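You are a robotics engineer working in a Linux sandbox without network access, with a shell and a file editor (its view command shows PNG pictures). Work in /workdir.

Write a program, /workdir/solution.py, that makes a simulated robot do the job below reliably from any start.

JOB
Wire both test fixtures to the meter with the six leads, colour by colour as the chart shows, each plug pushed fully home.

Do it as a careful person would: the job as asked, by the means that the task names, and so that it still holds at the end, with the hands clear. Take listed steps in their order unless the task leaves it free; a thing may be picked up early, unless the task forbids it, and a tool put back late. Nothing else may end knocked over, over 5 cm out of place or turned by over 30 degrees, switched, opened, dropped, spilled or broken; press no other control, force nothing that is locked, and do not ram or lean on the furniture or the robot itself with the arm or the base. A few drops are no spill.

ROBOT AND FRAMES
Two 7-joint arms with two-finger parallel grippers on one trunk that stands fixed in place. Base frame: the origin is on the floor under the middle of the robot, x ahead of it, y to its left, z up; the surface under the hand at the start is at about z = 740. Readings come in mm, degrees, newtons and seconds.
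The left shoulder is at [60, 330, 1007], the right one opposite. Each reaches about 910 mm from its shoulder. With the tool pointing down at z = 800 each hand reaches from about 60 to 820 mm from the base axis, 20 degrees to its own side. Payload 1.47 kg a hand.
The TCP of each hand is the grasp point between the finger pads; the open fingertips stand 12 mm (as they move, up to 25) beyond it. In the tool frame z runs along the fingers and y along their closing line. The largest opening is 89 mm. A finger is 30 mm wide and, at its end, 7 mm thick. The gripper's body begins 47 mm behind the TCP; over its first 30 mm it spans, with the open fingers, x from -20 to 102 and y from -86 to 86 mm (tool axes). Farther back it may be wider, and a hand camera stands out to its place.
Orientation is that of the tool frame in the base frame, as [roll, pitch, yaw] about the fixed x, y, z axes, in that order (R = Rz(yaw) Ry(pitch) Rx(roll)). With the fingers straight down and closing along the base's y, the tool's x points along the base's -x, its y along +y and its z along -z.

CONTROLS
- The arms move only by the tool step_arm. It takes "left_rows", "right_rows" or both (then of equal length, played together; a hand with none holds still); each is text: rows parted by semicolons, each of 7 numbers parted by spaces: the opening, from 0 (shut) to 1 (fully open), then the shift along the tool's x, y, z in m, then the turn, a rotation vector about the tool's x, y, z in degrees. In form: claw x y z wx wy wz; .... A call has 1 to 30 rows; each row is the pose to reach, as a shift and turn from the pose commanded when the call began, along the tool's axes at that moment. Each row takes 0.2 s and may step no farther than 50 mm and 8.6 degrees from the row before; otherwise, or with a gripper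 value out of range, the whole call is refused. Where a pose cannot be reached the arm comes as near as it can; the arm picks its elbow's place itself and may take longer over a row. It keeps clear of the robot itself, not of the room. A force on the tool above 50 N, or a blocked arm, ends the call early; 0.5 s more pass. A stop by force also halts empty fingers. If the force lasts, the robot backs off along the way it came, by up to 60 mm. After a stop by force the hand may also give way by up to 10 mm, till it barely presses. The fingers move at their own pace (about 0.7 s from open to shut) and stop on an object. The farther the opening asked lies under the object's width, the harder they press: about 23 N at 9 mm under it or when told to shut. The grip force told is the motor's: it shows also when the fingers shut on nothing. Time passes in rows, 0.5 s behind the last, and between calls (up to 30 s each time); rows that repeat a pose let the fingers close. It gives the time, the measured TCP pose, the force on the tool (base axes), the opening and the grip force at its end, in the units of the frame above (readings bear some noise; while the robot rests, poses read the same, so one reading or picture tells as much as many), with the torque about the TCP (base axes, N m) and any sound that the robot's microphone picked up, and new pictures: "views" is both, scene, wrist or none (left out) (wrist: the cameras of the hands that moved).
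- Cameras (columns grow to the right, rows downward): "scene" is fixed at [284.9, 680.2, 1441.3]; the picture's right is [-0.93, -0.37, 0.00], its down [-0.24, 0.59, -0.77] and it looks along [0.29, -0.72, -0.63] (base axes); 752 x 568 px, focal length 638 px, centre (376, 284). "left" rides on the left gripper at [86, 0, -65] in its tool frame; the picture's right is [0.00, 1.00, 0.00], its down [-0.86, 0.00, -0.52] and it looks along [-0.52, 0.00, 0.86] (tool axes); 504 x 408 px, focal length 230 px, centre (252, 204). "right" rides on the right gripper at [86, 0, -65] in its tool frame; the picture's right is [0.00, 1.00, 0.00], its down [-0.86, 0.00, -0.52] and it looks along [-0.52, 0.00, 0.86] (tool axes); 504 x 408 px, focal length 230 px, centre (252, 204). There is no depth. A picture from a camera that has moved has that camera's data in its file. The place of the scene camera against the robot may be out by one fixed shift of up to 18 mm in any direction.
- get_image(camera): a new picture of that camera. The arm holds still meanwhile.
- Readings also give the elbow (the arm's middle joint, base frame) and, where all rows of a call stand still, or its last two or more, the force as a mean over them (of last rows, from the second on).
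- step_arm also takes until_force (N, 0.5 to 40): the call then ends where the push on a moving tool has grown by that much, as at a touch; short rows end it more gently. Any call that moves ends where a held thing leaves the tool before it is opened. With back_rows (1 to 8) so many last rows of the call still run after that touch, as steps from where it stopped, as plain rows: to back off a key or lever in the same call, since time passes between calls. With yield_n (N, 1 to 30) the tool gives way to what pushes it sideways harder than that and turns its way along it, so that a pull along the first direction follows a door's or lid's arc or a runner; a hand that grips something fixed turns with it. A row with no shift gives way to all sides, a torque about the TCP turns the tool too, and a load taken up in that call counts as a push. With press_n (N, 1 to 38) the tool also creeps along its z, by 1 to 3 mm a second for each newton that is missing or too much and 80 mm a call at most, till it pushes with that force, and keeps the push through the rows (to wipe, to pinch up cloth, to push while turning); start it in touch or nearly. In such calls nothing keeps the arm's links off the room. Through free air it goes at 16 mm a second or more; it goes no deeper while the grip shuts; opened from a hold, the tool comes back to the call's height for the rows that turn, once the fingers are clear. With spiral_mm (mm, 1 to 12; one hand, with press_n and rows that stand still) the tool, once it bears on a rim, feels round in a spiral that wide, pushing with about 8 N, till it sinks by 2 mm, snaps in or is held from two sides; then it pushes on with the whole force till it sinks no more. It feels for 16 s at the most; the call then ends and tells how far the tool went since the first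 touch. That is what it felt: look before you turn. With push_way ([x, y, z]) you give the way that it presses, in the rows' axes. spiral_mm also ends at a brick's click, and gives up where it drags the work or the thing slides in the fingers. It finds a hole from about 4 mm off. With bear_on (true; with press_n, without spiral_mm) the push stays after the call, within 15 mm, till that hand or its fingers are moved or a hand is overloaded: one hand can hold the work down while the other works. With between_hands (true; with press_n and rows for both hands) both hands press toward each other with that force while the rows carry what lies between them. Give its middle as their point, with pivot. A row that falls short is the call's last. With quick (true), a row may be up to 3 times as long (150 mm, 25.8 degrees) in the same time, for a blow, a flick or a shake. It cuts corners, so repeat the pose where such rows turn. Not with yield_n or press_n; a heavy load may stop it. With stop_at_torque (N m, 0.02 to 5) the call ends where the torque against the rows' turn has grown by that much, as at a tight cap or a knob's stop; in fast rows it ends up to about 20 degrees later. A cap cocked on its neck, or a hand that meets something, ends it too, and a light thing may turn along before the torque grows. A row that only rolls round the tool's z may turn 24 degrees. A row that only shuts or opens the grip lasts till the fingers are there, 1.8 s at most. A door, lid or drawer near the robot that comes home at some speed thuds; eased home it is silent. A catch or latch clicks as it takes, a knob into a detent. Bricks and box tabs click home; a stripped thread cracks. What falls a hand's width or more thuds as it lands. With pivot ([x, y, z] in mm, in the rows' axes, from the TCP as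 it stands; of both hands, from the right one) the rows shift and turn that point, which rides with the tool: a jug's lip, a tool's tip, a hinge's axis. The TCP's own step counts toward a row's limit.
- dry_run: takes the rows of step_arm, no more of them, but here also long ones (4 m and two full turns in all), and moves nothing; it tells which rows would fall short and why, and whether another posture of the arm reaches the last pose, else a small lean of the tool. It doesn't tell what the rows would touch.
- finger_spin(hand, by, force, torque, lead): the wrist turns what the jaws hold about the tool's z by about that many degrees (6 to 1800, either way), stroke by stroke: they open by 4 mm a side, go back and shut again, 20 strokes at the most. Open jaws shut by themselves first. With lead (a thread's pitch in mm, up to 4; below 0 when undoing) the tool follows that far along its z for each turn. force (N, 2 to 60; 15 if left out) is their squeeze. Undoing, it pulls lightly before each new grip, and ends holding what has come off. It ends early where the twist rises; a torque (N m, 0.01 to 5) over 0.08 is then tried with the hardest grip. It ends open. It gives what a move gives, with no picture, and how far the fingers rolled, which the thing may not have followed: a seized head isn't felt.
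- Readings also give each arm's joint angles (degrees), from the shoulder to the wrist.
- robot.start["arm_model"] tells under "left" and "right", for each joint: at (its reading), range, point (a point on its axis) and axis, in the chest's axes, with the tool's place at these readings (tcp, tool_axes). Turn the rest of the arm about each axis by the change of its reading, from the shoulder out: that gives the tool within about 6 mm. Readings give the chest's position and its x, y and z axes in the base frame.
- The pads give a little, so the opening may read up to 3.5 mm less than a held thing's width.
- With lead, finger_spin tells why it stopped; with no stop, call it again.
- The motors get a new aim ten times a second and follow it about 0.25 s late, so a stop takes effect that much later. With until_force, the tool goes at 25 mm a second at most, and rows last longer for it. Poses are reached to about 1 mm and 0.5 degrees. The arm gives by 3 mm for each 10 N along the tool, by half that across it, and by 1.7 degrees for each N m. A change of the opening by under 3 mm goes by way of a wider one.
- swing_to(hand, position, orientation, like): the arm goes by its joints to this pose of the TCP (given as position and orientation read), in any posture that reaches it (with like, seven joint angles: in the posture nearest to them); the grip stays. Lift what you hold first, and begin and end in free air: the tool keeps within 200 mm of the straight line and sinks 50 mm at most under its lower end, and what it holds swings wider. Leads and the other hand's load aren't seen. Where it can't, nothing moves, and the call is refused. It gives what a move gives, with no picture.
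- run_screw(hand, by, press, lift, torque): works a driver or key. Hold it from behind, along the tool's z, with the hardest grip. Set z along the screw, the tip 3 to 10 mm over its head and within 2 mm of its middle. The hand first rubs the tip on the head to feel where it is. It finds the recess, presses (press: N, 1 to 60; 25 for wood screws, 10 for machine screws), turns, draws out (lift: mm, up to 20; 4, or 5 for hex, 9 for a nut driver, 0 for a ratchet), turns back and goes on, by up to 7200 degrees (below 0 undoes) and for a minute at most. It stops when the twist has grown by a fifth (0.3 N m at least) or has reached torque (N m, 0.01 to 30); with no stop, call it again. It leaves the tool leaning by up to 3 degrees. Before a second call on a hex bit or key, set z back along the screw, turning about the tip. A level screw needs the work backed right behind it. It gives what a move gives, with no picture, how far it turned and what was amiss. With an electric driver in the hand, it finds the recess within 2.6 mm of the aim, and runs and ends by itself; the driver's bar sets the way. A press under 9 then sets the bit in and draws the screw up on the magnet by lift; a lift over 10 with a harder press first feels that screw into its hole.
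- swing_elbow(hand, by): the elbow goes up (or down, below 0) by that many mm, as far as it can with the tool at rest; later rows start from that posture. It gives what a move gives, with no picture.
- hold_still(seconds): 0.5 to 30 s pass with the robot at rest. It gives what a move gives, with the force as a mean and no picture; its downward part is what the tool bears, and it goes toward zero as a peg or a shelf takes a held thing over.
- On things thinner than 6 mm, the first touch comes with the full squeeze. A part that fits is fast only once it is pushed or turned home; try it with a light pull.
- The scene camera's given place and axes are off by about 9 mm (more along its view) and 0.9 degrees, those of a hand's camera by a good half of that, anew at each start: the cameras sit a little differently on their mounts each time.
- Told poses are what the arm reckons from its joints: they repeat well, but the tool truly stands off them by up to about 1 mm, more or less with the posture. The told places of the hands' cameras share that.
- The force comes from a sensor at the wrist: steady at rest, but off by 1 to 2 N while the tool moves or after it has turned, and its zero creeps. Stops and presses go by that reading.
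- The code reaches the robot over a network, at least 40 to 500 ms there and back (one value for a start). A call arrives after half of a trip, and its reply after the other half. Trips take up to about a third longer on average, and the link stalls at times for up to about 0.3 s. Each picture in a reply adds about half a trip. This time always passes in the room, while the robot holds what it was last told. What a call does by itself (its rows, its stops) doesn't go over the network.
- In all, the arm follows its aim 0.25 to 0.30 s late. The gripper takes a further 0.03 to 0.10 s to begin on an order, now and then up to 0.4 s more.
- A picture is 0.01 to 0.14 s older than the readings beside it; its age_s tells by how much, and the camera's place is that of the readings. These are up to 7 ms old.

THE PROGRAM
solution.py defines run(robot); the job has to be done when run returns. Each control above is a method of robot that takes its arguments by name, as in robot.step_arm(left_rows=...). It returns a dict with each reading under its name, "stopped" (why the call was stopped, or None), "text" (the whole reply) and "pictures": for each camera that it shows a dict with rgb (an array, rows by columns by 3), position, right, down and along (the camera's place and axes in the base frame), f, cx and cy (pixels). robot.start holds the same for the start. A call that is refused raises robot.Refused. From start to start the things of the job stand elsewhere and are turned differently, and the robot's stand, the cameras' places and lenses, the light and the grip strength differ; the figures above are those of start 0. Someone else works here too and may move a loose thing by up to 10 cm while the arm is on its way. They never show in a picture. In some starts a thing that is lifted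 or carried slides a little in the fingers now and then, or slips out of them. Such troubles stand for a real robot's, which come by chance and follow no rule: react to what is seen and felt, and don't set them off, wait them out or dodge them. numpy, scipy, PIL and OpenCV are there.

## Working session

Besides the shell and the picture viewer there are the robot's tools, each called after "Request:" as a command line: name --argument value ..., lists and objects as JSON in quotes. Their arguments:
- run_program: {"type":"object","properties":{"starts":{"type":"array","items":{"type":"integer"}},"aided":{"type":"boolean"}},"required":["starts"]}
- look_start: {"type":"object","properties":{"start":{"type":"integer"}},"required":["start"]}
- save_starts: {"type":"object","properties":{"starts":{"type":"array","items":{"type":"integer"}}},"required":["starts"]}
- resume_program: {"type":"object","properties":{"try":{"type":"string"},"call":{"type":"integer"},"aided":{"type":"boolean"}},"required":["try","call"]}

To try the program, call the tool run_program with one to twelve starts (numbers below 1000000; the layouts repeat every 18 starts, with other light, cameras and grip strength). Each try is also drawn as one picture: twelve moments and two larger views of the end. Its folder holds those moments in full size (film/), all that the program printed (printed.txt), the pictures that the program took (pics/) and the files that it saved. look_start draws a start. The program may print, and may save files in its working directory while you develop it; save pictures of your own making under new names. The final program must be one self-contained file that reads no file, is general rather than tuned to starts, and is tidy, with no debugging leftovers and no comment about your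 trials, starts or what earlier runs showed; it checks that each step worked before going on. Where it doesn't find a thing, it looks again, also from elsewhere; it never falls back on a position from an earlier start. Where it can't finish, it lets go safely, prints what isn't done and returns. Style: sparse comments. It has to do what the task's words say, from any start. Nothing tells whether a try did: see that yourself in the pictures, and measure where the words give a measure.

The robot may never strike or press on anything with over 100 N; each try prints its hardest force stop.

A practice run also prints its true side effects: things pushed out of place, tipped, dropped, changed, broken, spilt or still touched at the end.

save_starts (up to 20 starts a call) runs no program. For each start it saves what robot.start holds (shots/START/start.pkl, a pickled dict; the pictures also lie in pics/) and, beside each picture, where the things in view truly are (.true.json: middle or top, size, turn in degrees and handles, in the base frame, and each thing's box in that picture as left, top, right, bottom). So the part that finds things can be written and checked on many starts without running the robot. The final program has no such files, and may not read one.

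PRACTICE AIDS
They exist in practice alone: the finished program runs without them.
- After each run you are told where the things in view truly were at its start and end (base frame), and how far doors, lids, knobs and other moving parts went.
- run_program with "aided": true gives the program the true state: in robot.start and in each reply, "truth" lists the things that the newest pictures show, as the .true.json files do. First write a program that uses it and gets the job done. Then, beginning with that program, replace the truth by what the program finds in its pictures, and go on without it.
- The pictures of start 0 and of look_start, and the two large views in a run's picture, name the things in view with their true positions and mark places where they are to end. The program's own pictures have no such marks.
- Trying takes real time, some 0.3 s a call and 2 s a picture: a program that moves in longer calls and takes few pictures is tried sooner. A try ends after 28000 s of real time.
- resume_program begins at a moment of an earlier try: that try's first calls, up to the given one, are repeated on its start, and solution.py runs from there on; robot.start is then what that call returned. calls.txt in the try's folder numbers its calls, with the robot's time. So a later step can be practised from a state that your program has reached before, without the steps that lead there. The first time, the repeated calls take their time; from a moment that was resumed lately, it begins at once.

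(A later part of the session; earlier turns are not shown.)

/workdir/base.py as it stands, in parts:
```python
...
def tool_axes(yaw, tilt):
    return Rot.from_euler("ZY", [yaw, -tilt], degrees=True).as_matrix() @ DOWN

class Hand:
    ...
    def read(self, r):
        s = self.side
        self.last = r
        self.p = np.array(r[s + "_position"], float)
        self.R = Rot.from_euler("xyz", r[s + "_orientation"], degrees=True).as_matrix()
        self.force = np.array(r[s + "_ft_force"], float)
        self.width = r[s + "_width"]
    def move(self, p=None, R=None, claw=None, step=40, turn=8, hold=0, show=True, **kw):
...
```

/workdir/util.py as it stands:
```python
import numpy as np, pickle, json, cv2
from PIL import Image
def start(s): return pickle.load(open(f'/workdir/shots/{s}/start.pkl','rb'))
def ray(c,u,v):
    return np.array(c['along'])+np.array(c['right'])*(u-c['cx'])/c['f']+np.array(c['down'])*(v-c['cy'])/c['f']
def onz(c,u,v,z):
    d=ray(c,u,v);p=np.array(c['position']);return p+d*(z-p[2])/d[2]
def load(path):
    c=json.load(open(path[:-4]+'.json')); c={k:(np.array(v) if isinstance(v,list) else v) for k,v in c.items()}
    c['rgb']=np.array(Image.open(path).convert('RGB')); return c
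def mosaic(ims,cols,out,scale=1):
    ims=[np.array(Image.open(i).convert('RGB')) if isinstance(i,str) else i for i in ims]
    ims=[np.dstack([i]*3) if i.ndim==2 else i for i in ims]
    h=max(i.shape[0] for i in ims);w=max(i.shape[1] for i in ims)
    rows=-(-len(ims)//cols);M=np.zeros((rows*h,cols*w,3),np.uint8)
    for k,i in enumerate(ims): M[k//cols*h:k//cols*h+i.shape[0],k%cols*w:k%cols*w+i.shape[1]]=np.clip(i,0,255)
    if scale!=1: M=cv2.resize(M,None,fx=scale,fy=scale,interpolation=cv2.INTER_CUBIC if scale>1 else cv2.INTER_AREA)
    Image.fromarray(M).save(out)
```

Request:
run_program --starts '[9]' --aided true

```text
start 9: the program ran to its end; ended at 20 s after 13 calls; force stops 0; side effects: yellow test lead b b is still touched; picture: runs/003_start9/film.png
truly, at the start (base frame, mm): red test lead middle [373.0, 336.0, 743.0]; red plug middle [512.0, 331.0, 746.0], turned -102.0 degrees; red plug middle [490.0, 272.0, 746.0], turned -105.0 degrees; black test lead middle [417.0, 0.0, 743.0]; black plug middle [550.0, 29.0, 746.0], turned -91.0 degrees; black plug middle [549.0, -35.0, 746.0], turned -91.0 degrees; yellow test lead middle [391.0, 237.0, 743.0]; yellow plug middle [520.0, 196.0, 746.0], turned -118.0 degrees; yellow plug middle [488.0, 140.0, 746.0], turned -124.0 degrees; yellow test lead middle [414.0, -83.0, 743.0]; yellow plug middle [550.0, -75.0, 746.0], turned -100.0 degrees; yellow plug middle [539.0, -138.0, 746.0], turned -100.0 degrees; black test lead middle [335.0, -294.0, 743.0]; black plug middle [467.0, -319.0, 746.0], turned -112.0 degrees; black plug middle [450.0, -363.0, 746.0], turned -104.0 degrees; red test lead middle [430.0, -295.0, 743.0]
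truly, at the end (base frame, mm): red test lead middle [373.0, 336.0, 743.0]; red plug middle [512.0, 331.0, 746.0], turned -102.0 degrees; red plug middle [490.0, 272.0, 746.0], turned -105.0 degrees; black test lead middle [417.0, 0.0, 743.0]; black plug middle [550.0, 29.0, 746.0], turned -91.0 degrees; black plug middle [549.0, -35.0, 746.0], turned -91.0 degrees; yellow test lead middle [391.0, 237.0, 743.0]; yellow plug middle [520.0, 196.0, 746.0], turned -118.0 degrees; yellow plug middle [488.0, 140.0, 746.0], turned -124.0 degrees; yellow test lead middle [415.0, -83.0, 750.0]; yellow plug middle [550.0, -75.0, 746.0], turned -100.0 degrees; yellow plug middle [539.0, -137.0, 778.0], turned -99.0 degrees; black test lead middle [335.0, -294.0, 743.0]; black plug middle [467.0, -319.0, 746.0], turned -112.0 degrees; black plug middle [450.0, -363.0, 746.0], turned -104.0 degrees; red test lead middle [430.0, -295.0, 743.0]
d', 'centre': [373.0, 336.0, 743.0], 'corners': [[485.0, 337.0, 746.0], [296.0, 379.0, 742.0], [289.0, 338.0, 742.0], [462.0, 280.0, 746.0]], 'top_z': 746.0}, {'name': 'red plug', 'centre': [512.0, 331.0, 746.0], 'size': [13.0, 12.0, 55.0], 'yaw': -102.0, 'tilt': 90, 'foot_top_z': [740.0, 752.0]}, {'name': 'red plug', 'centre': [490.0, 272.0, 746.0], 'size': [13.0, 12.0, 55.0], 'yaw': -105.0, 'tilt': 90, 'foot_top_z': [740.0, 752.0]}, {'name': 'black test lead', 'centre': [417.0, 0.0, 743.0], 'corners': [[520.0, -34.0, 746.0], [521.0, 30.0, 746.0], [336.0, 21.0, 742.0], [338.0, -26.0, 742.0]], 'top_z': 746.0}, {'name': 'black plug', 'centre': [550.0, 29.0, 746.0], 'size': [13.0, 12.0, 55.0], 'yaw': -91.0, 'tilt': 90, 'foot_top_z': [740.0, 752.0]}, {'name': 'black plug', 'centre': [549.0, -35.0, 746.0], 'size': [13.0, 12.0, 55.0], 'yaw': -91.0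, 'tilt': 90, 'foot_top_z': [740.0, 752.0]}, {'name': 'yellow test lead', 'centre': [391.0, 237.0, 743.0], 'corners': [[495.0, 209.0, 746.0], [334.0, 302.0, 742.0], [313.0, 260.0, 742.0], [464.0, 156.0, 746.0]], 'top_z': 746.0}, {'name': 'yellow plug', 'centre': [520.0, 196.0, 746.0], 'size': [13.0, 12.0, 55.0], 'yaw': -118.0, 'tilt': 90, 'foot_top_z': [740.0, 752.0]}, {'name': 'yellow plug', 'centre': [488.0, 140.0, 746.0], 'size': [13.0, 12.0, 55.0], 'yaw': -124.0, 'tilt': 90, 'foot_top_z': [740.0, 752.0]}, {'name': 'yellow test lead', 'centre': [415.0, -83.0, 750.0], 'corners': [[522.0, -70.0, 746.0], [339.0, -45.0, 742.0], [336.0, -92.0, 743.0], [511.0, -132.0, 778.0]], 'top_z': 779.0}, {'name': 'yellow plug', 'centre': [550.0, -75.0, 746.0], 'size': [13.0, 12.0, 55.0], 'yaw': -100.0, 'tilt': 90, 'foot_top_z': [740.0, 752.0]}, {'name': 'yellow plug', 'centre': [539.0, -137.0, 778.0], 'size': [13.0, 12.0, 55.0], 'yaw': -99.0, 'tilt': 90, 'foot_top_z': [772.0, 785.0]}, {'name': 'black test lead', 'centre': [335.0, -294.0, 743.0], 'corners': [[441.0, -308.0, 746.0], [270.0, -244.0, 741.0], [253.0, -291.0, 741.0], [422.0, -356.0, 746.0]], 'top_z': 746.0}, {'name': 'black plug', 'centre': [467.0, -319.0, 746.0], 'size': [13.0, 12.0, 55.0], 'yaw': -112.0, 'tilt': 90, 'foot_top_z': [740.0, 752.0]}, {'name': 'black plug', 'centre': [450.0, -363.0, 746.0], 'size': [13.0, 12.0, 55.0], 'yaw': -104.0, 'tilt': 90, 'foot_top_z': [740.0, 752.0]}, {'name': 'red test lead', 'centre': [430.0, -295.0, 743.0], 'corners': [[536.0, -325.0, 746.0], [532.0, -259.0, 746.0], [345.0, -278.0, 742.0], [352.0, -323.0, 742.0]], 'top_z': 746.0}]
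```

```bash
cd /workdir; ls runs/003_start9 runs/003_start9/pics; cut -c1-300 runs/003_start9/printed.txt | grep -v '^left_\|^chest'; cat runs/003_start9/calls.txt | cut -c1-200 | head -5; python3 -c "
from util import *
import glob
mosaic(sorted(glob.glob('runs/003_start9/pics/*right.png'))[1:7],3,'tmp/a.png',1.2)
mosaic(sorted(glob.glob('runs/003_start9/pics/*right.png'))[7:],3,'tmp/b.png',1.2)
"
```

```text
runs/003_start9:
calls.txt
film
film.png
pics
printed.txt
solution.py

runs/003_start9/pics:
000_left.json
000_left.png
000_right.json
000_right.png
000_scene.json
000_scene.png
002_right.json
002_right.png
003_right.json
003_right.png
005_right.json
005_right.png
005_scene.json
005_scene.png
006_right.json
006_right.png
006_scene.json
006_scene.png
007_right.json
007_right.png
008_right.json
008_right.png
009_right.json
009_right.png
010_right.json
010_right.png
010_scene.json
010_scene.png
011_right.json
011_right.png
013_right.json
013_right.png
014_right.json
014_right.png
014_scene.json
014_scene.png
left cmd [ 350.  330. 1080.] err [-0.4  0.8 -0.1] [-0.1 -0.1  0.1] F [ 0.  -0.2 -0.1] w 88.8 0.1 stop None clk 2.0 real 1.6 [30.1, -40.2, -20.3, 130.4, -12.8, 88.0, -165.2]
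right cmd [ 450. -320.  950.] err [-0.3  0.1 -0.4] [ 0.1  0.2 -0.1] F [ 0.1  0.3 -0.1] w 88.8 0.0 stop None clk 3.8 real 2.7 [85.3, -51.2, -67.2, 130.8, -46.8, 79.6, -139.9]
clock: 3.8
right_position: [449.7, -319.9, 949.6]
right_orientation: [179.9, -0.2, 179.9]
right_ft_force: [0.1, 0.3, -0.1]
right_moment: [-0.04, 0.01, 0.01]
right_width: 88.8
right_grip_force: 0.0
right_joint angles: [85.3, -51.2, -67.2, 130.8, -46.8, 79.6, -139.9]
right_elbow: [91.0, -549.1, 1205.9]
right joints allow a turn about the tool's z of: [350.0, -50.0]
dict_keys(['stopped', 'text', 'clock', 'left_position', 'left_orientation', 'left_ft_force', 'left_moment', 'left_width', 'left_grip_force', 'left_joint angles', 'left_elbow', 'right_position', 'right_orientation', 'right_ft_force', 'right_moment', 'right_width', 'right_grip_force', 'right_joint ang
{'position': array([ 364.1, -320.1, 1014.3]), 'right': array([0.0026, 1.    , 0.0012]), 'down': array([ 0.8573, -0.0028,  0.5147]), 'along': array([ 5.147e-01, -4.000e-04, -8.573e-01]), 'f': 230.5, 'cx': 252.0, 'cy': 204.0, 'age_s': 0.014}
right cmd [ 480. -310.  860.] err [-0.3 -0.1 -0.2] [0.11 0.09 0.13] F [-0.1 -0.2  0.5] w 88.8 0.2 stop None clk 5.3 real 2.3 [86.0, -47.9, -80.4, 143.7, -70.3, 53.6, -120.7]
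right cmd [ 540. -315.  820.] err [-0.1  0.8 -0.3] [-0.05  0.31 -0.15] F [-0.3 -0.2  0.4] w 88.8 0.0 stop None clk 6.6 real 3.6 [98.6, -45.2, -98.6, 140.2, -100.3, 40.0, -100.2]
right cmd [ 560. -317.  790.] err [ 0.   0.1 -0.3] [ 0.18 -0.12 -0.05] F [0.4 0.1 0.4] w 88.8 0.0 stop None clk 7.9 real 2.8 [109.6, -51.6, -105.3, 128.3, -80.5, 48.3, -118.3]
right cmd [ 540. -127.  820.] err [ 0.   0.6 -0.1] [ 0.17 -0.01  0.  ] F [ 0.2 -0.5  0.7] w 88.8 0.1 stop None clk 9.9 real 2.4 [133.3, -45.5, -103.3, 130.9, -96.5, 50.5, -84.8]
right cmd [480. -60. 860.] err [-0.3  0.8  0.3] [ 0.17 -0.01 -0.1 ] F [ 0.1 -0.5  0.7] w 88.8 0.1 stop None clk 11.3 real 2.2 [137.6, -40.2, -93.3, 133.4, -86.8, 56.5, -79.3]
right cmd [ 534.1 -137.1  806. ] err [-0.18 -0.07 -0.5 ] [0.05 0.3  0.1 ] F [ 0.1 -0.1  0.1] w 35.6 0.0 stop None clk 12.8 real 2.2 [135.1, -50.7, -103.7, 123.8, -77.7, 57.1, -95.3]
right cmd [ 534.1 -137.1  776. ] err [-0.38 -0.17 -0.4 ] [0.05 0.3  0.1 ] F [ 0.  -0.1  0.3] w 26.9 0.0 stop None clk 13.9 real 2.8 [137.8, -52.9, -108.2, 123.6, -81.9, 55.2, -92.7]
right cmd [ 534.1 -137.1  746. ] err [ 0.42 -0.07 21.3 ] [0.05 0.3  0.1 ] F [0.3 0.3 0.4] w 26.9 0.1 stop stopped in row 5 (right hand): the force on the tool changed by as much as was asked; the commanded pose now lies on the row's line, as far along as the tool got clk 15.6 real 2.7 [138.6, -53.7,
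clock: 15.6
right_position: [534.5, -137.2, 767.3]
right_orientation: [-180.0, 14.7, 170.1]
right_ft_force: [0.3, 0.3, 0.4]
right_moment: [-0.04, 0.04, -0.02]
right_width: 26.9
right_grip_force: 0.1
right_joint angles: [138.6, -53.7, -109.5, 123.3, -83.1, 54.9, -92.1]
right_elbow: [277.9, -456.1, 1166.0]
right joints allow a turn about the tool's z of: [270.0, -80.0]
stopped in row 5 (right hand): the force on the tool changed by as much as was asked; the commanded pose now lies on the row's line, as far along as the tool got
right cmd [ 534.5 -137.2  770.3] err [-0.1  0.2 -0.1] [-0.02 -0.1   0.  ] F [0.2 0.3 0. ] w 26.9 0.1 stop None clk 16.9 real 1.2 [138.3, -53.4, -109.0, 123.4, -82.7, 55.0, -92.3]
right cmd [ 534.5 -137.2  770.3] err [ 0.   0.2 -0.1] [-0.02 -0.1   0.  ] F [0.1 0.1 0.1] w 12.9 27.4 stop None clk 18.5 real 4.8 [138.3, -53.4, -109.0, 123.4, -82.7, 55.0, -92.3]
clock: 18.5
right_position: [534.5, -137.0, 770.2]
right_orientation: [-180.0, 14.8, 170.1]
right_ft_force: [0.1, 0.1, 0.1]
right_mean force: [0.15, 0.08, 0.11]
right_moment: [-0.01, 0.0, 0.0]
right_width: 12.9
right_grip_force: 27.4
right_joint angles: [138.3, -53.4, -109.0, 123.4, -82.7, 55.0, -92.3]
right_elbow: [276.1, -456.0, 1168.1]
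right joints allow a turn about the tool's z of: [270.0, -80.0]
right cmd [ 534.5 -137.2  802.3] err [-0.5  0.2  0. ] [-0.02 -0.1   0.  ] F [ 0.  -0.1 -0.1] w 12.9 27.8 stop None clk 19.8 real 4.2 [135.4, -50.9, -104.3, 123.8, -78.2, 56.9, -94.9]
clock: 19.8
right_position: [534.0, -137.0, 802.3]
right_orientation: [-180.0, 14.8, 170.1]
right_ft_force: [0.0, -0.1, -0.1]
right_mean force: [-0.21, 0.1, 0.37]
right_moment: [0.0, 0.0, 0.0]
right_width: 12.9
right_grip_force: 27.8
right_joint angles: [135.4, -50.9, -104.3, 123.8, -78.2, 56.9, -94.9]
right_elbow: [263.9, -459.2, 1182.1]
right joints allow a turn about the tool's z of: [290.0, -80.0]
[{'name': 'red test lead', 'centre': [373.0, 336.0, 743.0], 'corners': [[485.0, 337.0, 746.0], [296.0, 379.0, 742.0], [289.0, 338.0, 742.0], [462.0, 280.0, 746.0]], 'top_z': 746.0}, {'name': 'red plug', 'centre': [512.0, 331.0, 746.0], 'size': [13.0, 12.0, 55.0], 'yaw': -102.0, 'tilt': 90, 'foot_top
1 2.0 s step_arm
2 3.8 s step_arm
3 5.3 s step_arm
4 6.6 s step_arm
5 7.9 s step_arm
```

View /workdir/tmp/a.png

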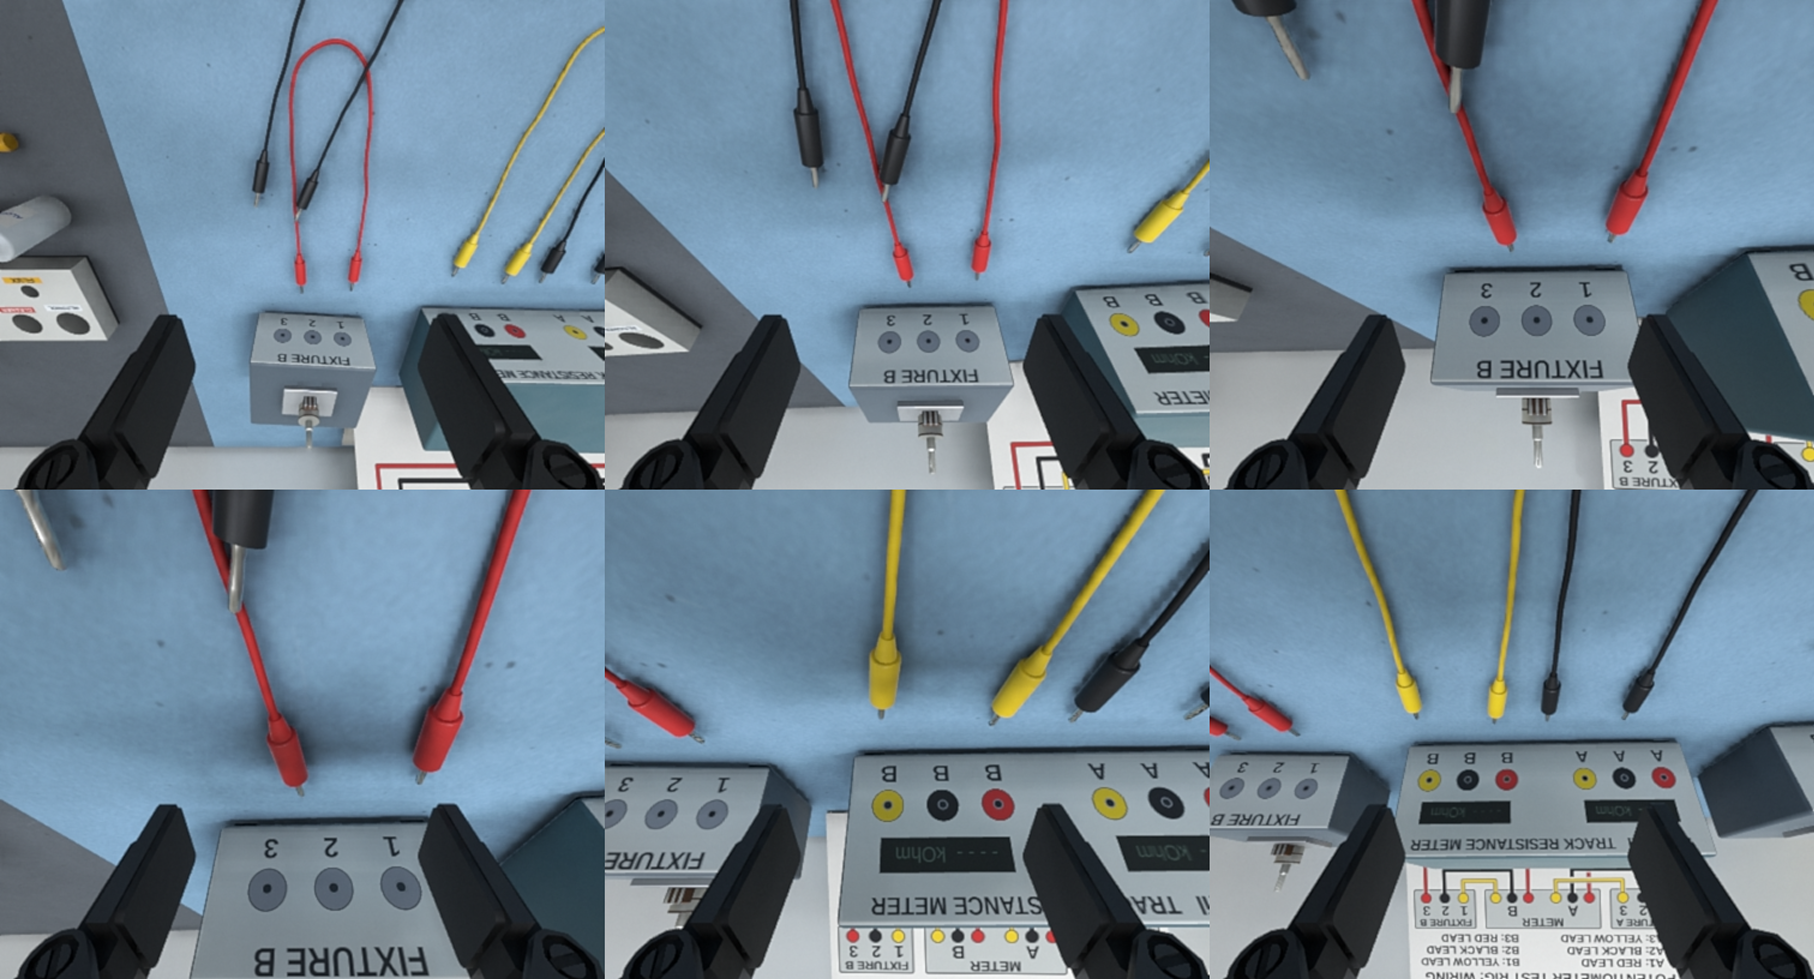

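View /workdir/tmp/b.png

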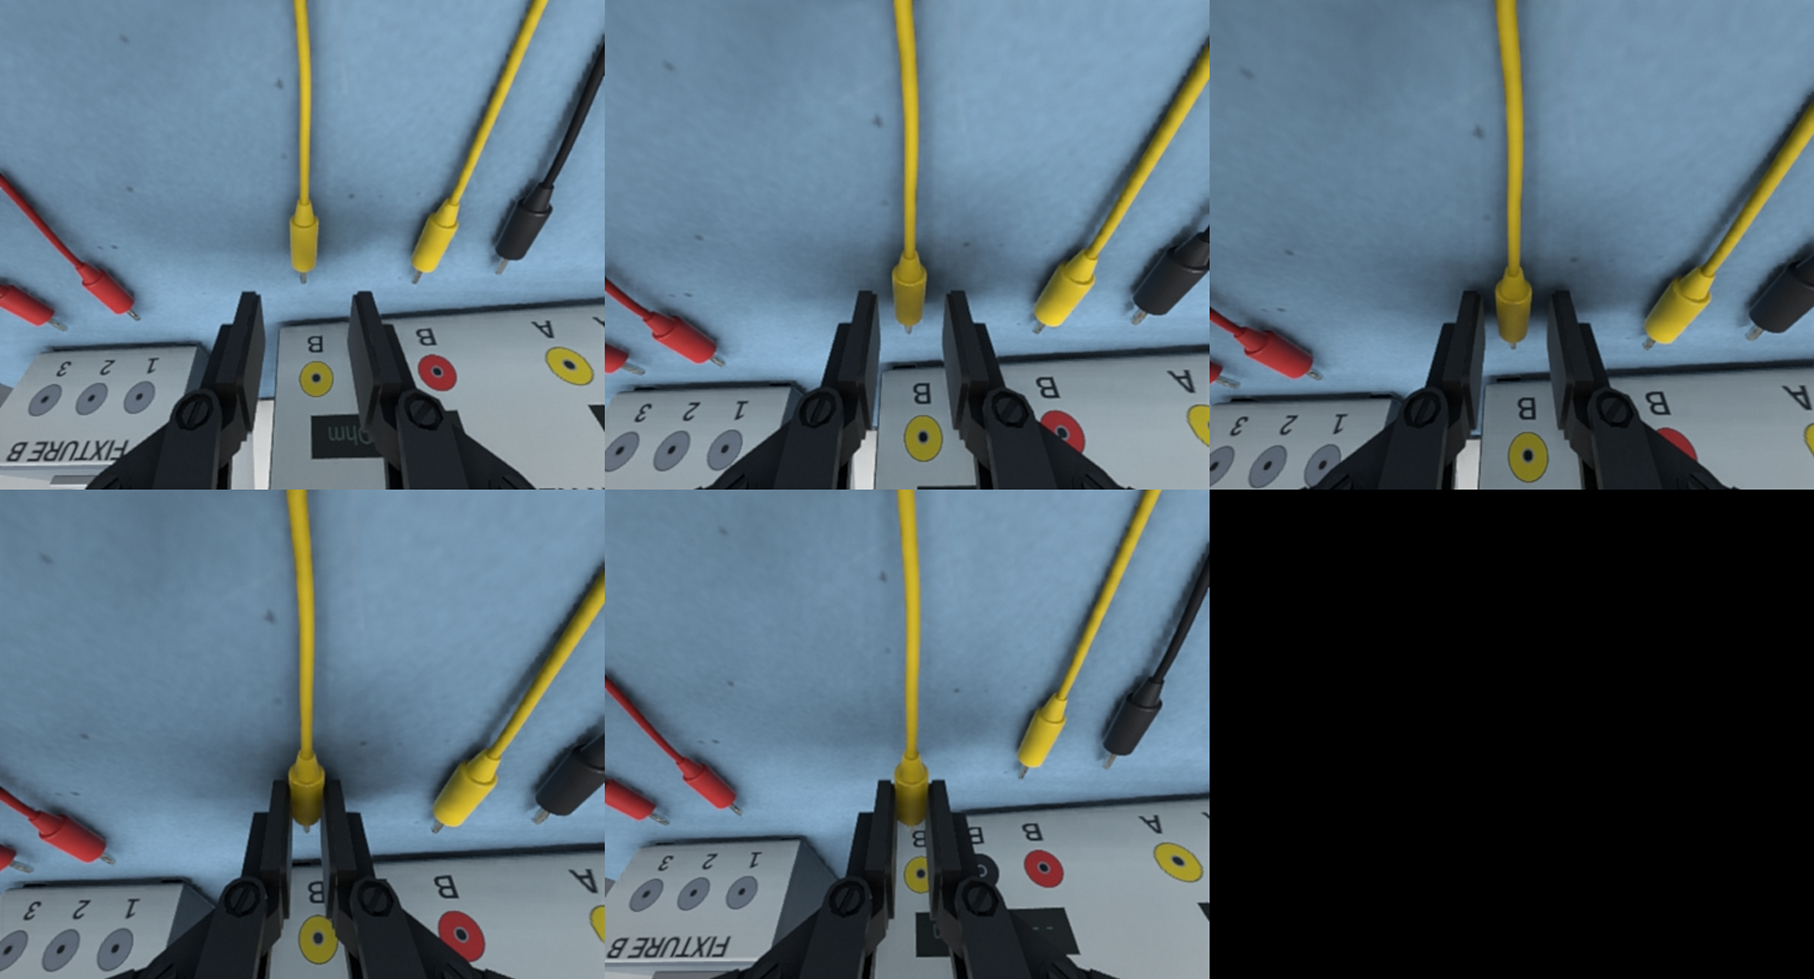

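```bash
cd /workdir; python3 -c "
from util import *
a=np.array(Image.open('runs/003_start9/pics/014_right.png').convert('RGB'))[190:370,170:410]
b=np.array(Image.open('runs/003_start9/pics/006_right.png').convert('RGB'))[228:408,150:390]
c=np.array(Image.open('runs/003_start9/pics/006_right.png').convert('RGB'))[0:180,0:240]
d=np.array(Image.open('runs/003_start9/pics/014_scene.png').convert('RGB'))[230:410,240:480]
mosaic([a,b,c,d],2,'tmp/a.png',3.2)
"; ls runs/003_start9/film
```

```text
00_0s.png
01_5s.png
02_5s.png
03_7s.png
04_7s.png
05_8s.png
06_8s.png
07_14s.png
08_14s.png
09_20s.png
10_20s.png
11_20s.png
```

View /workdir/tmp/a.png

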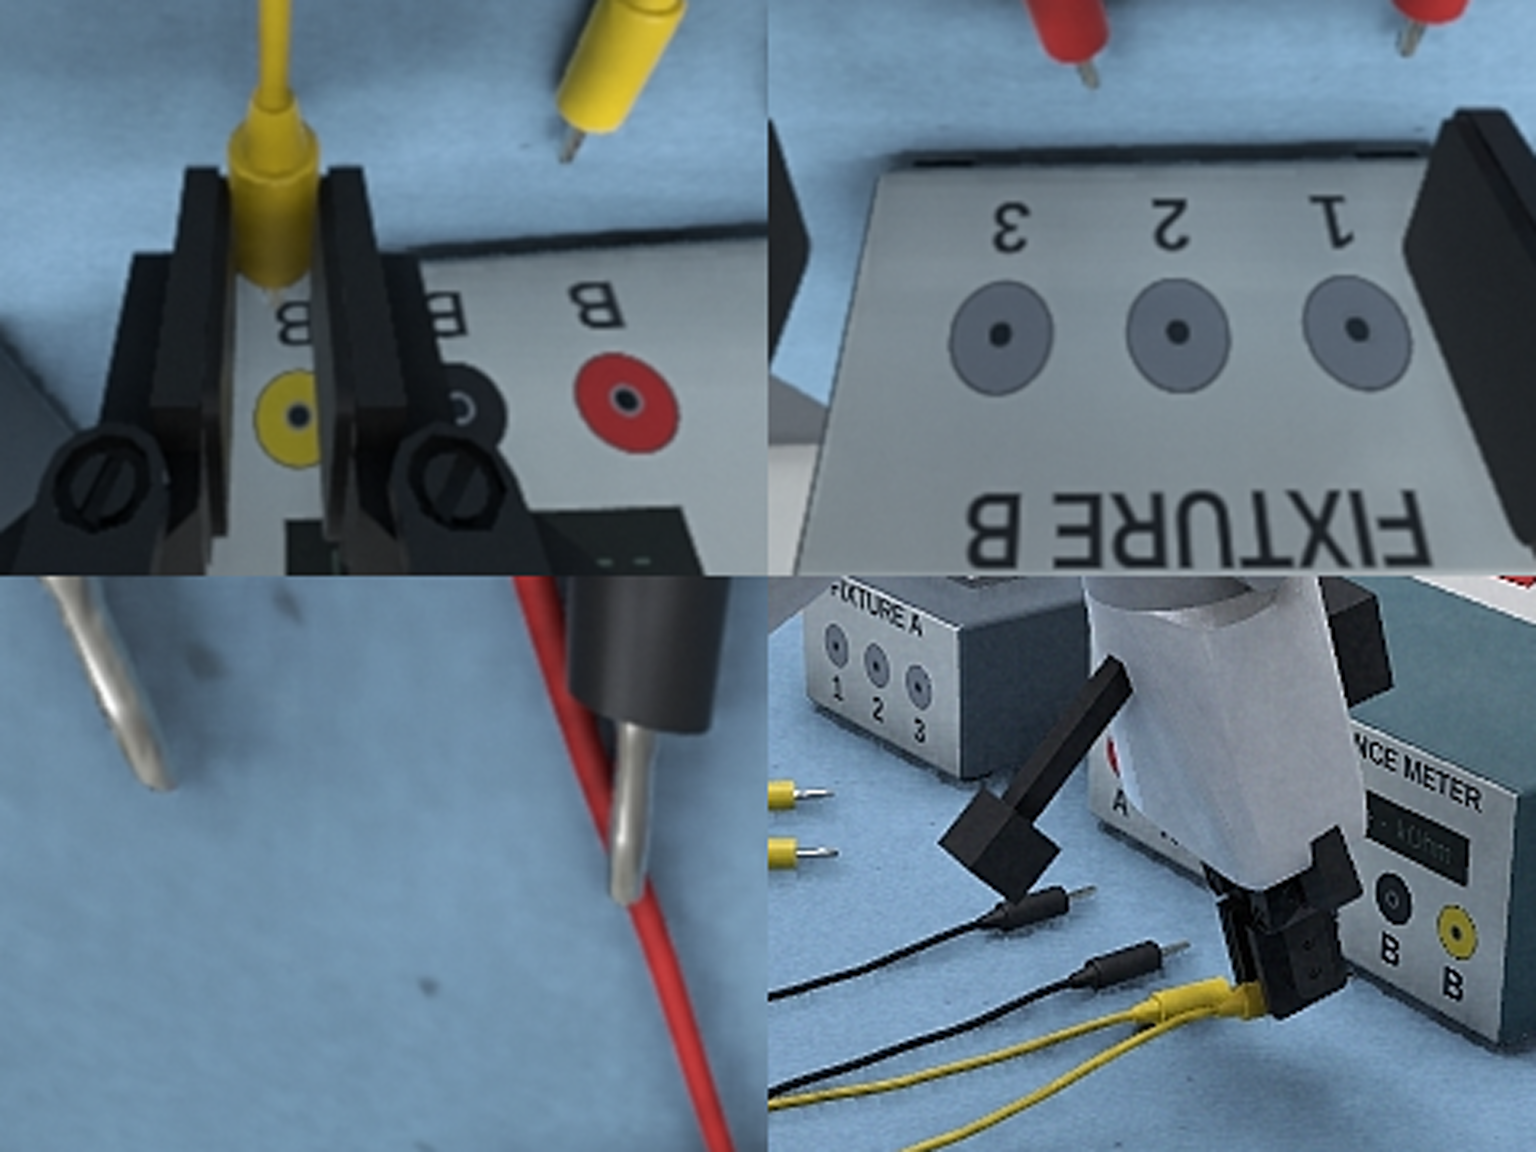

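View /workdir/runs/003_start9/film.png

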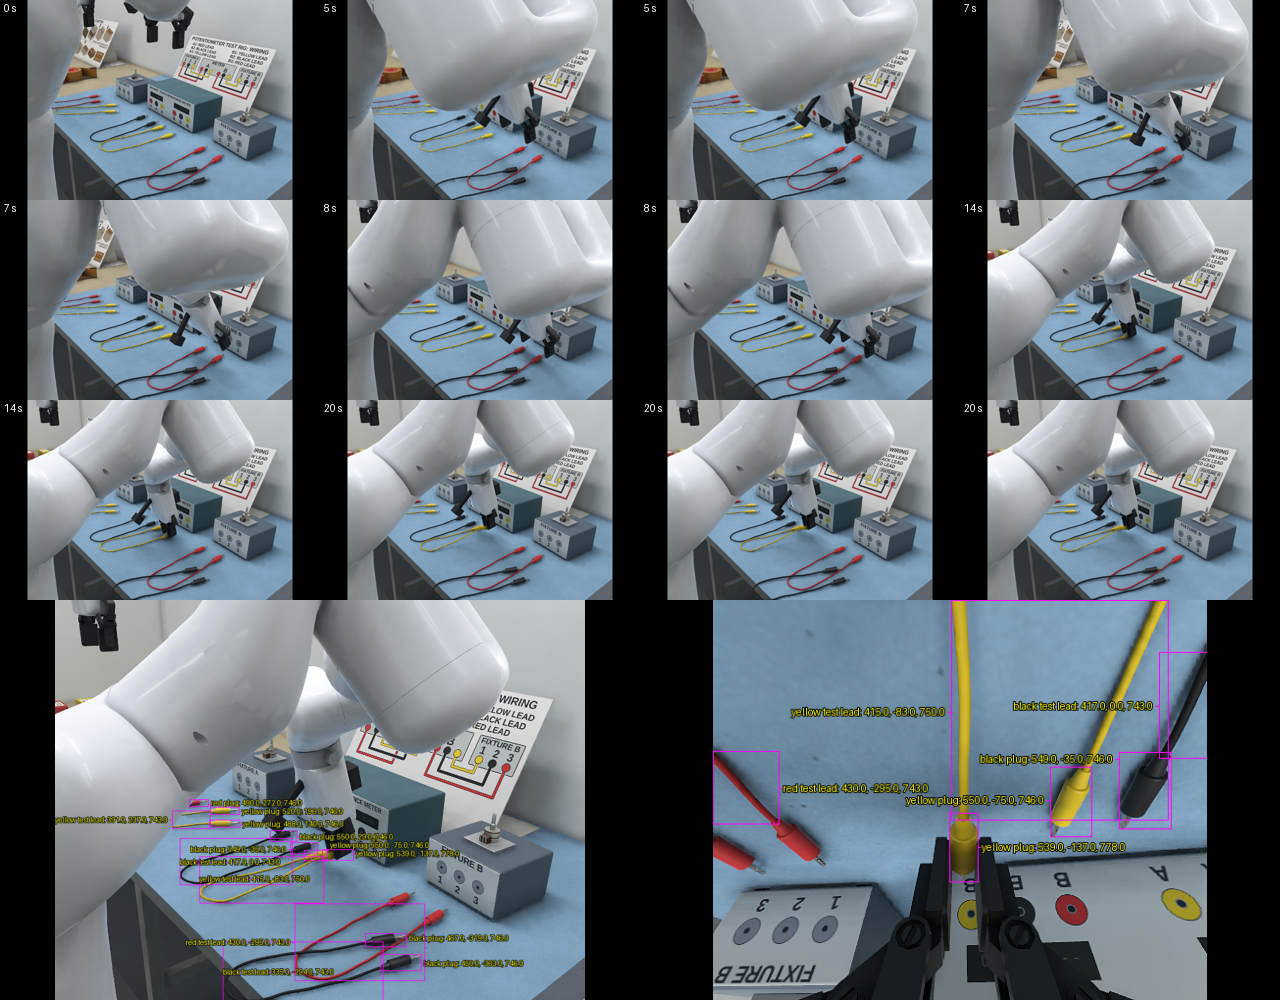

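```bash
cd /workdir; cat > t1.py <<'E'
from util import *
import glob
from scipy.optimize import least_squares
from scipy.spatial.transform import Rotation as Rot
from scipy import ndimage as ndi
np.set_printoptions(precision=2,suppress=True,linewidth=200)
cams=[load(p) for p in sorted(glob.glob('runs/003_start9/pics/*right.png'))[1:]]
def pose(c,e):
    R=np.array([c['right'],c['down'],c['along']]).T
    return c['position']+R@e[:3], R@Rot.from_rotvec(e[3:6],degrees=True).as_matrix()
def proj(c,e,P):
    p,R=pose(c,e);q=(P-p)@R
    x=q[...,:2]/q[...,2:]
    return x*(1+e[7]*.01*(x**2).sum(-1,keepdims=True))*(c['f']+e[6])+[c['cx']-.5,c['cy']-.5]
def socks(b,offs):
    a=np.radians(b[3]);return np.array(b[:3])+np.outer(offs,[-np.sin(a),np.cos(a),0])
def ring(c,e,P,yaw):
    g=c['rgb'][...,2].astype(np.float32)
    a=np.radians(yaw);t=np.array([-np.sin(a),np.cos(a),0]);z=np.array([0,0,1.])
    th=np.arange(48)*np.pi/24;D=np.outer(np.cos(th),t)+np.outer(np.sin(th),z)
    def samp(Q):
        uv=proj(c,e,Q);return ndi.map_coordinates(g,[uv[...,1],uv[...,0]],order=1,cval=np.nan)
    o=np.arange(-12,12.1,1);G=P+o[:,None,None]*t+o[None,:,None]*z
    s=np.nan_to_num(np.percentile(np.log((samp(G[:,:,None]+12.5*D)+5)/(samp(G[:,:,None]+8.5*D)+5)),25,axis=-1))
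    if s.max()<.1: return None
    P=G[np.unravel_index(s.argmax(),s.shape)]
    r=np.arange(7,14.01,.1)
    for it in range(3):
        V=samp(P+r[None,:,None]*D[:,None]); 
        if np.isnan(V).any(): return None
        d=ndi.gaussian_filter1d(V,5,axis=1,order=1,mode='nearest');rr=r[d.argmax(1)]
        A=np.c_[np.ones(48),np.cos(th),np.sin(th),np.cos(2*th),np.sin(2*th)]
        x=np.linalg.lstsq(A,rr,rcond=None)[0];P=P+x[1]*t+x[2]*z
    res=np.std(rr-A@x)
    if res>.3: return None
    return proj(c,e,P),x[0],res
B=[[598,-60,778,-3],[601,-322,776,-7]];O=[np.array([105,70,35,-35,-70,-105.]),np.array([35,0,-35.])]
e=np.zeros(8)
for it in range(2):
    obs=[]
    for i,c in enumerate(cams):
        for b in range(2):
            for k,P in enumerate(socks(B[b],O[b])):
                r=ring(c,e,P,B[b][3])
                if r: obs.append((i,b,k)+r)
    for free in [0,1,2]:
        def f(x):
            return np.r_[np.concatenate([proj(cams[i],x[:8],socks(x[8+4*b:12+4*b],O[b]*(1+x[16]/100))[k])-uv for i,b,k,uv,_,_ in obs])/.3,x[:3]/4,x[3:6]/.5,x[6:8]*(100 if free<2 else .01),x[16]*(100 if free<1 else .01)]
        s=least_squares(f,np.r_[e,B[0],B[1],0],loss='soft_l1')
        print(len(obs),s.x,s.cost);print('  sd',np.sqrt(np.diag(np.linalg.inv(s.jac.T@s.jac))))
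    e=s.x[:8];B=[s.x[8:12],s.x[12:16]]
for o,r in zip(obs,s.fun[:2*len(obs)].reshape(-1,2)*.3): print(o[:3],o[3],'%.2f %.2f'%o[4:],r)
E
python3 t1.py
```

```text
4 [   0.51   -1.51  -22.88    0.21    0.81    3.89    0.     -0.    539.14  -65.31  814.02  -16.97  621.74 -322.    776.     -7.      0.  ] 15.917717224130934Traceback (most recent call last):
  File "/workdir/t1.py", line 50, in <module>
    print(len(obs),s.x,s.cost);print('  sd',np.sqrt(np.diag(np.linalg.inv(s.jac.T@s.jac))))
                                                            ~~~~~~~~~~~~~^^^^^^^^^^^^^^^
    ainv = _umath_linalg.inv(a, signature=signature)
    raise LinAlgError("Singular matrix")
numpy.linalg.LinAlgError: Singular matrix
```

```bash
cd /workdir; cat > t2.py <<'E'
exec(open('t1.py').read().split('B=[[')[0])
ims=[]
for i,b in [(0,[601,-322,776,-7]),(1,[601,-322,776,-7]),(2,[601,-322,776,-7]),(3,[601,-322,776,-7]),(4,[598,-60,778,-3]),(5,[598,-60,778,-3])]:
    c=cams[i];a=np.radians(b[3]);t=np.array([-np.sin(a),np.cos(a),0])
    G=np.array(b[:3])+np.arange(140,-140,-.5)[None,:,None]*t+np.arange(70,-50,-.5)[:,None,None]*[0,0,1]
    uv=proj(c,np.zeros(8),G).astype(np.float32)
    im=cv2.remap(c['rgb'],uv[...,0],uv[...,1],cv2.INTER_LINEAR);im[140,::4]=255;im[::4,280]=255
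    ims.append(im)
mosaic(ims,2,'tmp/a.png')
E
python3 t2.py
```

```text
(no output)
```

View /workdir/tmp/a.png

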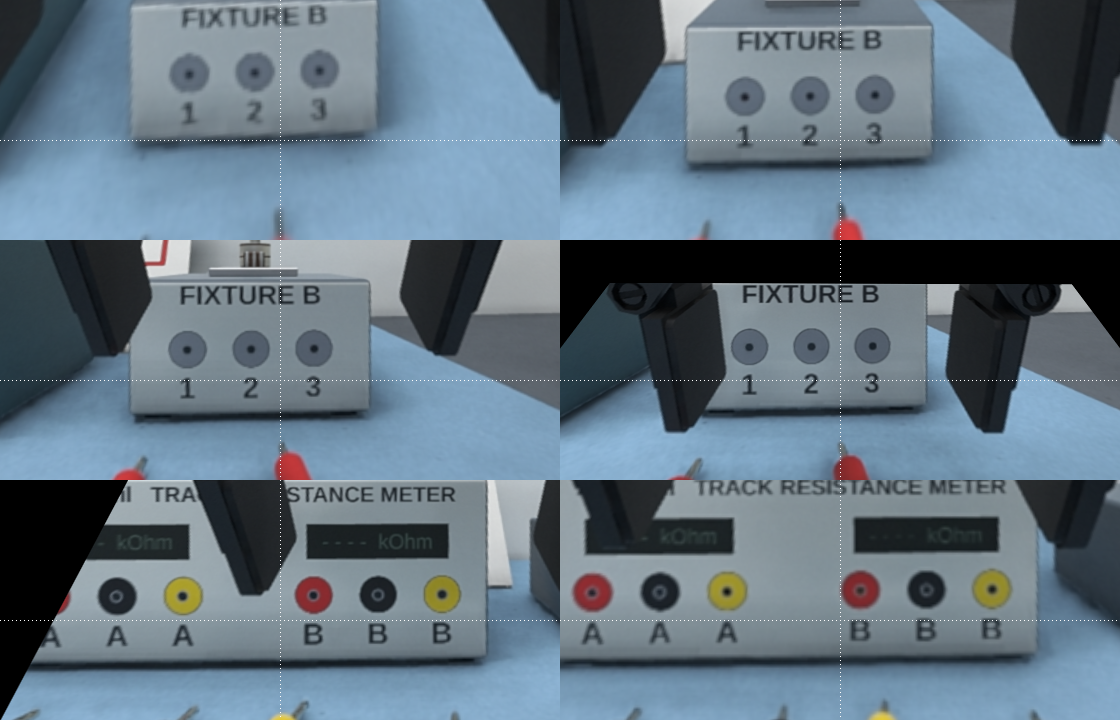

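```bash
cd /workdir; sed -i 's/B=\[\[598,-60,778,-3\],\[601,-322,776,-7\]\]/B=[[612,-40,783,-3],[620,-308,783,-7]]/' t1.py; python3 t1.py
```

```text
44 [   0.37   -3.16    4.44    0.49   -0.08   -0.03    0.      0.    616.12  -37.16  780.19   -1.16  627.43 -307.85  779.73   -6.09    0.  ] 84.80632523044616
  sd [2.62 1.22 0.68 0.1  0.07 0.05 0.01 0.01 0.59 2.54 1.25 0.19 0.66 2.52 1.21 0.37 0.01]
44 [   0.62   -1.73    4.22    0.4    -0.12    0.06    0.     -0.    619.76  -35.6   781.09   -1.88  628.31 -308.2   781.22   -5.1     2.33] 19.162408835343935
  sd [2.25 1.04 0.58 0.09 0.05 0.04 0.01 0.01 0.55 2.22 0.97 0.16 0.43 2.21 0.97 0.27 0.16]
44 [   1.71   -1.16    2.56    0.24   -0.09    0.05    2.04   -0.1   620.27  -34.45  782.13   -1.74  628.95 -307.05  782.26   -5.04    2.35] 12.764602385352553
  sd [2.24 1.01 0.77 0.1  0.04 0.04 0.55 0.13 0.52 2.2  0.99 0.15 0.48 2.19 0.98 0.27 0.15]
44 [   0.49   -3.19    4.46    0.49   -0.08   -0.03    0.      0.    616.14  -37.06  780.17   -1.15  627.44 -307.77  779.72   -6.1     0.  ] 84.83934565600298
  sd [2.62 1.22 0.68 0.1  0.07 0.05 0.01 0.01 0.6  2.55 1.25 0.19 0.67 2.53 1.21 0.37 0.01]
44 [   0.7    -1.75    4.25    0.39   -0.12    0.06    0.     -0.    619.79  -35.53  781.08   -1.87  628.32 -308.14  781.22   -5.1     2.33] 19.024030215890573
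  sd [2.26 1.04 0.59 0.09 0.05 0.04 0.01 0.01 0.55 2.22 0.97 0.16 0.42 2.21 0.97 0.27 0.16]
44 [   1.78   -1.18    2.61    0.24   -0.09    0.05    2.02   -0.11  620.3   -34.39  782.11   -1.74  628.96 -307.    782.25   -5.05    2.35] 12.715136110822222
  sd [2.24 1.01 0.77 0.1  0.04 0.04 0.55 0.13 0.52 2.21 0.99 0.15 0.48 2.2  0.98 0.26 0.15]
(0, 0, 4) [403.27 274.87] 10.05 0.25 [ 0.11 -0.14]
(0, 1, 0) [284.96 282.01] 10.77 0.29 [0.   0.02]
(0, 1, 1) [260.12 280.43] 10.78 0.20 [0.02 0.15]
(0, 1, 2) [235.09 279.11] 10.76 0.23 [-0.02  0.02]
(1, 0, 4) [469.93 268.29] 10.23 0.10 [-0.13 -0.39]
(1, 0, 5) [432.32 269.8 ] 10.72 0.16 [-0.07 -0.25]
(1, 1, 0) [301.76 283.49] 10.84 0.13 [ 0.02 -0.03]
(1, 1, 1) [269.25 283.95] 10.78 0.17 [-0.04  0.01]
(1, 1, 2) [236.87 284.47] 10.80 0.13 [-0.02 -0.01]
(2, 1, 0) [316.   266.14] 10.74 0.08 [0.39 0.14]
(2, 1, 1) [272.1  266.44] 10.67 0.10 [0.35 0.17]
(2, 1, 2) [228.74 266.88] 10.74 0.10 [0.33 0.05]
(3, 1, 0) [333.49 330.78] 10.76 0.05 [-0.34 -0.48]
(3, 1, 1) [277.61 331.58] 10.70 0.05 [-0.21 -0.49]
(3, 1, 2) [222.41 332.38] 10.75 0.05 [-0.09 -0.52]
(4, 0, 1) [467.17 260.38] 10.30 0.04 [0.01 0.07]
(4, 0, 2) [420.16 260.78] 10.70 0.07 [0.   0.14]
(4, 0, 3) [327.15 261.76] 10.39 0.08 [-0.02  0.07]
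(4, 0, 4) [281.09 262.31] 10.26 0.08 [ 0.04 -0.03]
(4, 0, 5) [235.41 262.68] 10.65 0.10 [0.08 0.03]
(4, 1, 0) [ 89.13 270.01] 10.85 0.12 [0.15 0.  ]
(4, 1, 1) [ 46.78 269.89] 10.82 0.10 [ 0.3  -0.09]
(5, 0, 0) [377.85 239.42] 10.32 0.12 [ 0.25 -0.07]
(5, 0, 1) [344.96 239.85] 10.15 0.09 [ 0.12 -0.09]
(5, 0, 2) [312.19 240.28] 10.69 0.16 [ 0.04 -0.13]
(5, 0, 3) [247.07 241.11] 10.37 0.12 [ 0.02 -0.18]
(5, 0, 4) [214.76 241.41] 10.17 0.07 [ 0.04 -0.09]
(5, 0, 5) [182.73 241.8 ] 10.78 0.18 [-0.02 -0.11]
(5, 1, 0) [ 79.99 248.67] 10.79 0.17 [ 0.03 -0.16]
(5, 1, 1) [ 49.31 248.41] 10.83 0.19 [ 0.03 -0.12]
(5, 1, 2) [ 18.26 248.26] 10.89 0.17 [ 0.19 -0.2 ]
(6, 0, 2) [473.5  303.91] 10.71 0.07 [-0.23  0.1 ]
(6, 0, 3) [363.66 309.57] 10.46 0.08 [-0.1   0.15]
(6, 0, 5) [263.1  314.78] 10.67 0.06 [0.06 0.11]
(6, 1, 0) [115.82 330.33] 10.83 0.09 [0.01 0.18]
(6, 1, 1) [ 76.14 331.5 ] 10.80 0.08 [0.06 0.06]
(6, 1, 2) [ 37.29 332.58] 10.84 0.10 [0.18 0.  ]
(7, 0, 5) [264.85 363.91] 10.61 0.06 [-0.03  0.12]
(7, 1, 0) [ 99.7  373.75] 10.75 0.12 [-0.08  0.31]
(7, 1, 1) [ 55.64 374.61] 10.82 0.09 [-0.11  0.05]
(10, 0, 3) [365.03 314.9 ] 10.44 0.06 [0.03 0.1 ]
(10, 1, 0) [113.87 334.86] 10.82 0.09 [-0.3   0.26]
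(10, 1, 1) [ 73.7  335.96] 10.80 0.09 [-0.28  0.16]
(10, 1, 2) [ 34.43 337.02] 10.86 0.10 [-0.22  0.08]
```

```bash
cd /workdir; cat base.py > solution.py; cat >> solution.py <<'E'

def run(robot):
    H = Hand(robot, "right"); H.claw = 0
    H.cp = np.array([534.5,-137.2,802.3])
    a = np.radians(-1.9); u = np.array([np.cos(a), np.sin(a), 0]); t = np.array([-u[1],u[0],0]); z=np.array([0,0,1.])
    S = np.array([616.4,-145.8,781.5])
    T = S - 32.5*u + 24*z
    def rep(tag, r):
        q = H.p - T
        tr=[(k['centre'],k['yaw'],k['tilt']) for k in r.get('truth') or [] if k['name']=='yellow plug' and k['centre'][1]<-120]
        print(tag, 'at %.2f %.2f %.2f'%(q@u,q@t,q@z), 'F', H.force, r['right_moment'], H.width, (r['stopped'] or '')[:30], tr, [l for l in r['text'].split('\n') if not l.startswith(('right','clock','stopped'))])
    rep('pre', H.move(T - 6*u, tool_axes(-1.9, 14.8), hold=2, views='wrist', show=False))
    for d in [-3,-2,-1,0,1,2,3,4,6,8,10,12,13,14,15,16,17,18,19,20,21,22]:
        r = H.move(T + d*u, hold=1, show=False)
        rep(d, r)
        if np.linalg.norm(H.force) > 18: break
    rep('pic', H.move(hold=1, views='both', show=False))
    for k in range(1,24,2):
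        r = H.move(T + (d-k)*u, hold=1, show=False)
        rep(d-k, r)
    rep('pic', H.move(hold=1, views='wrist', show=False))
E
```

```text
(no output)
```

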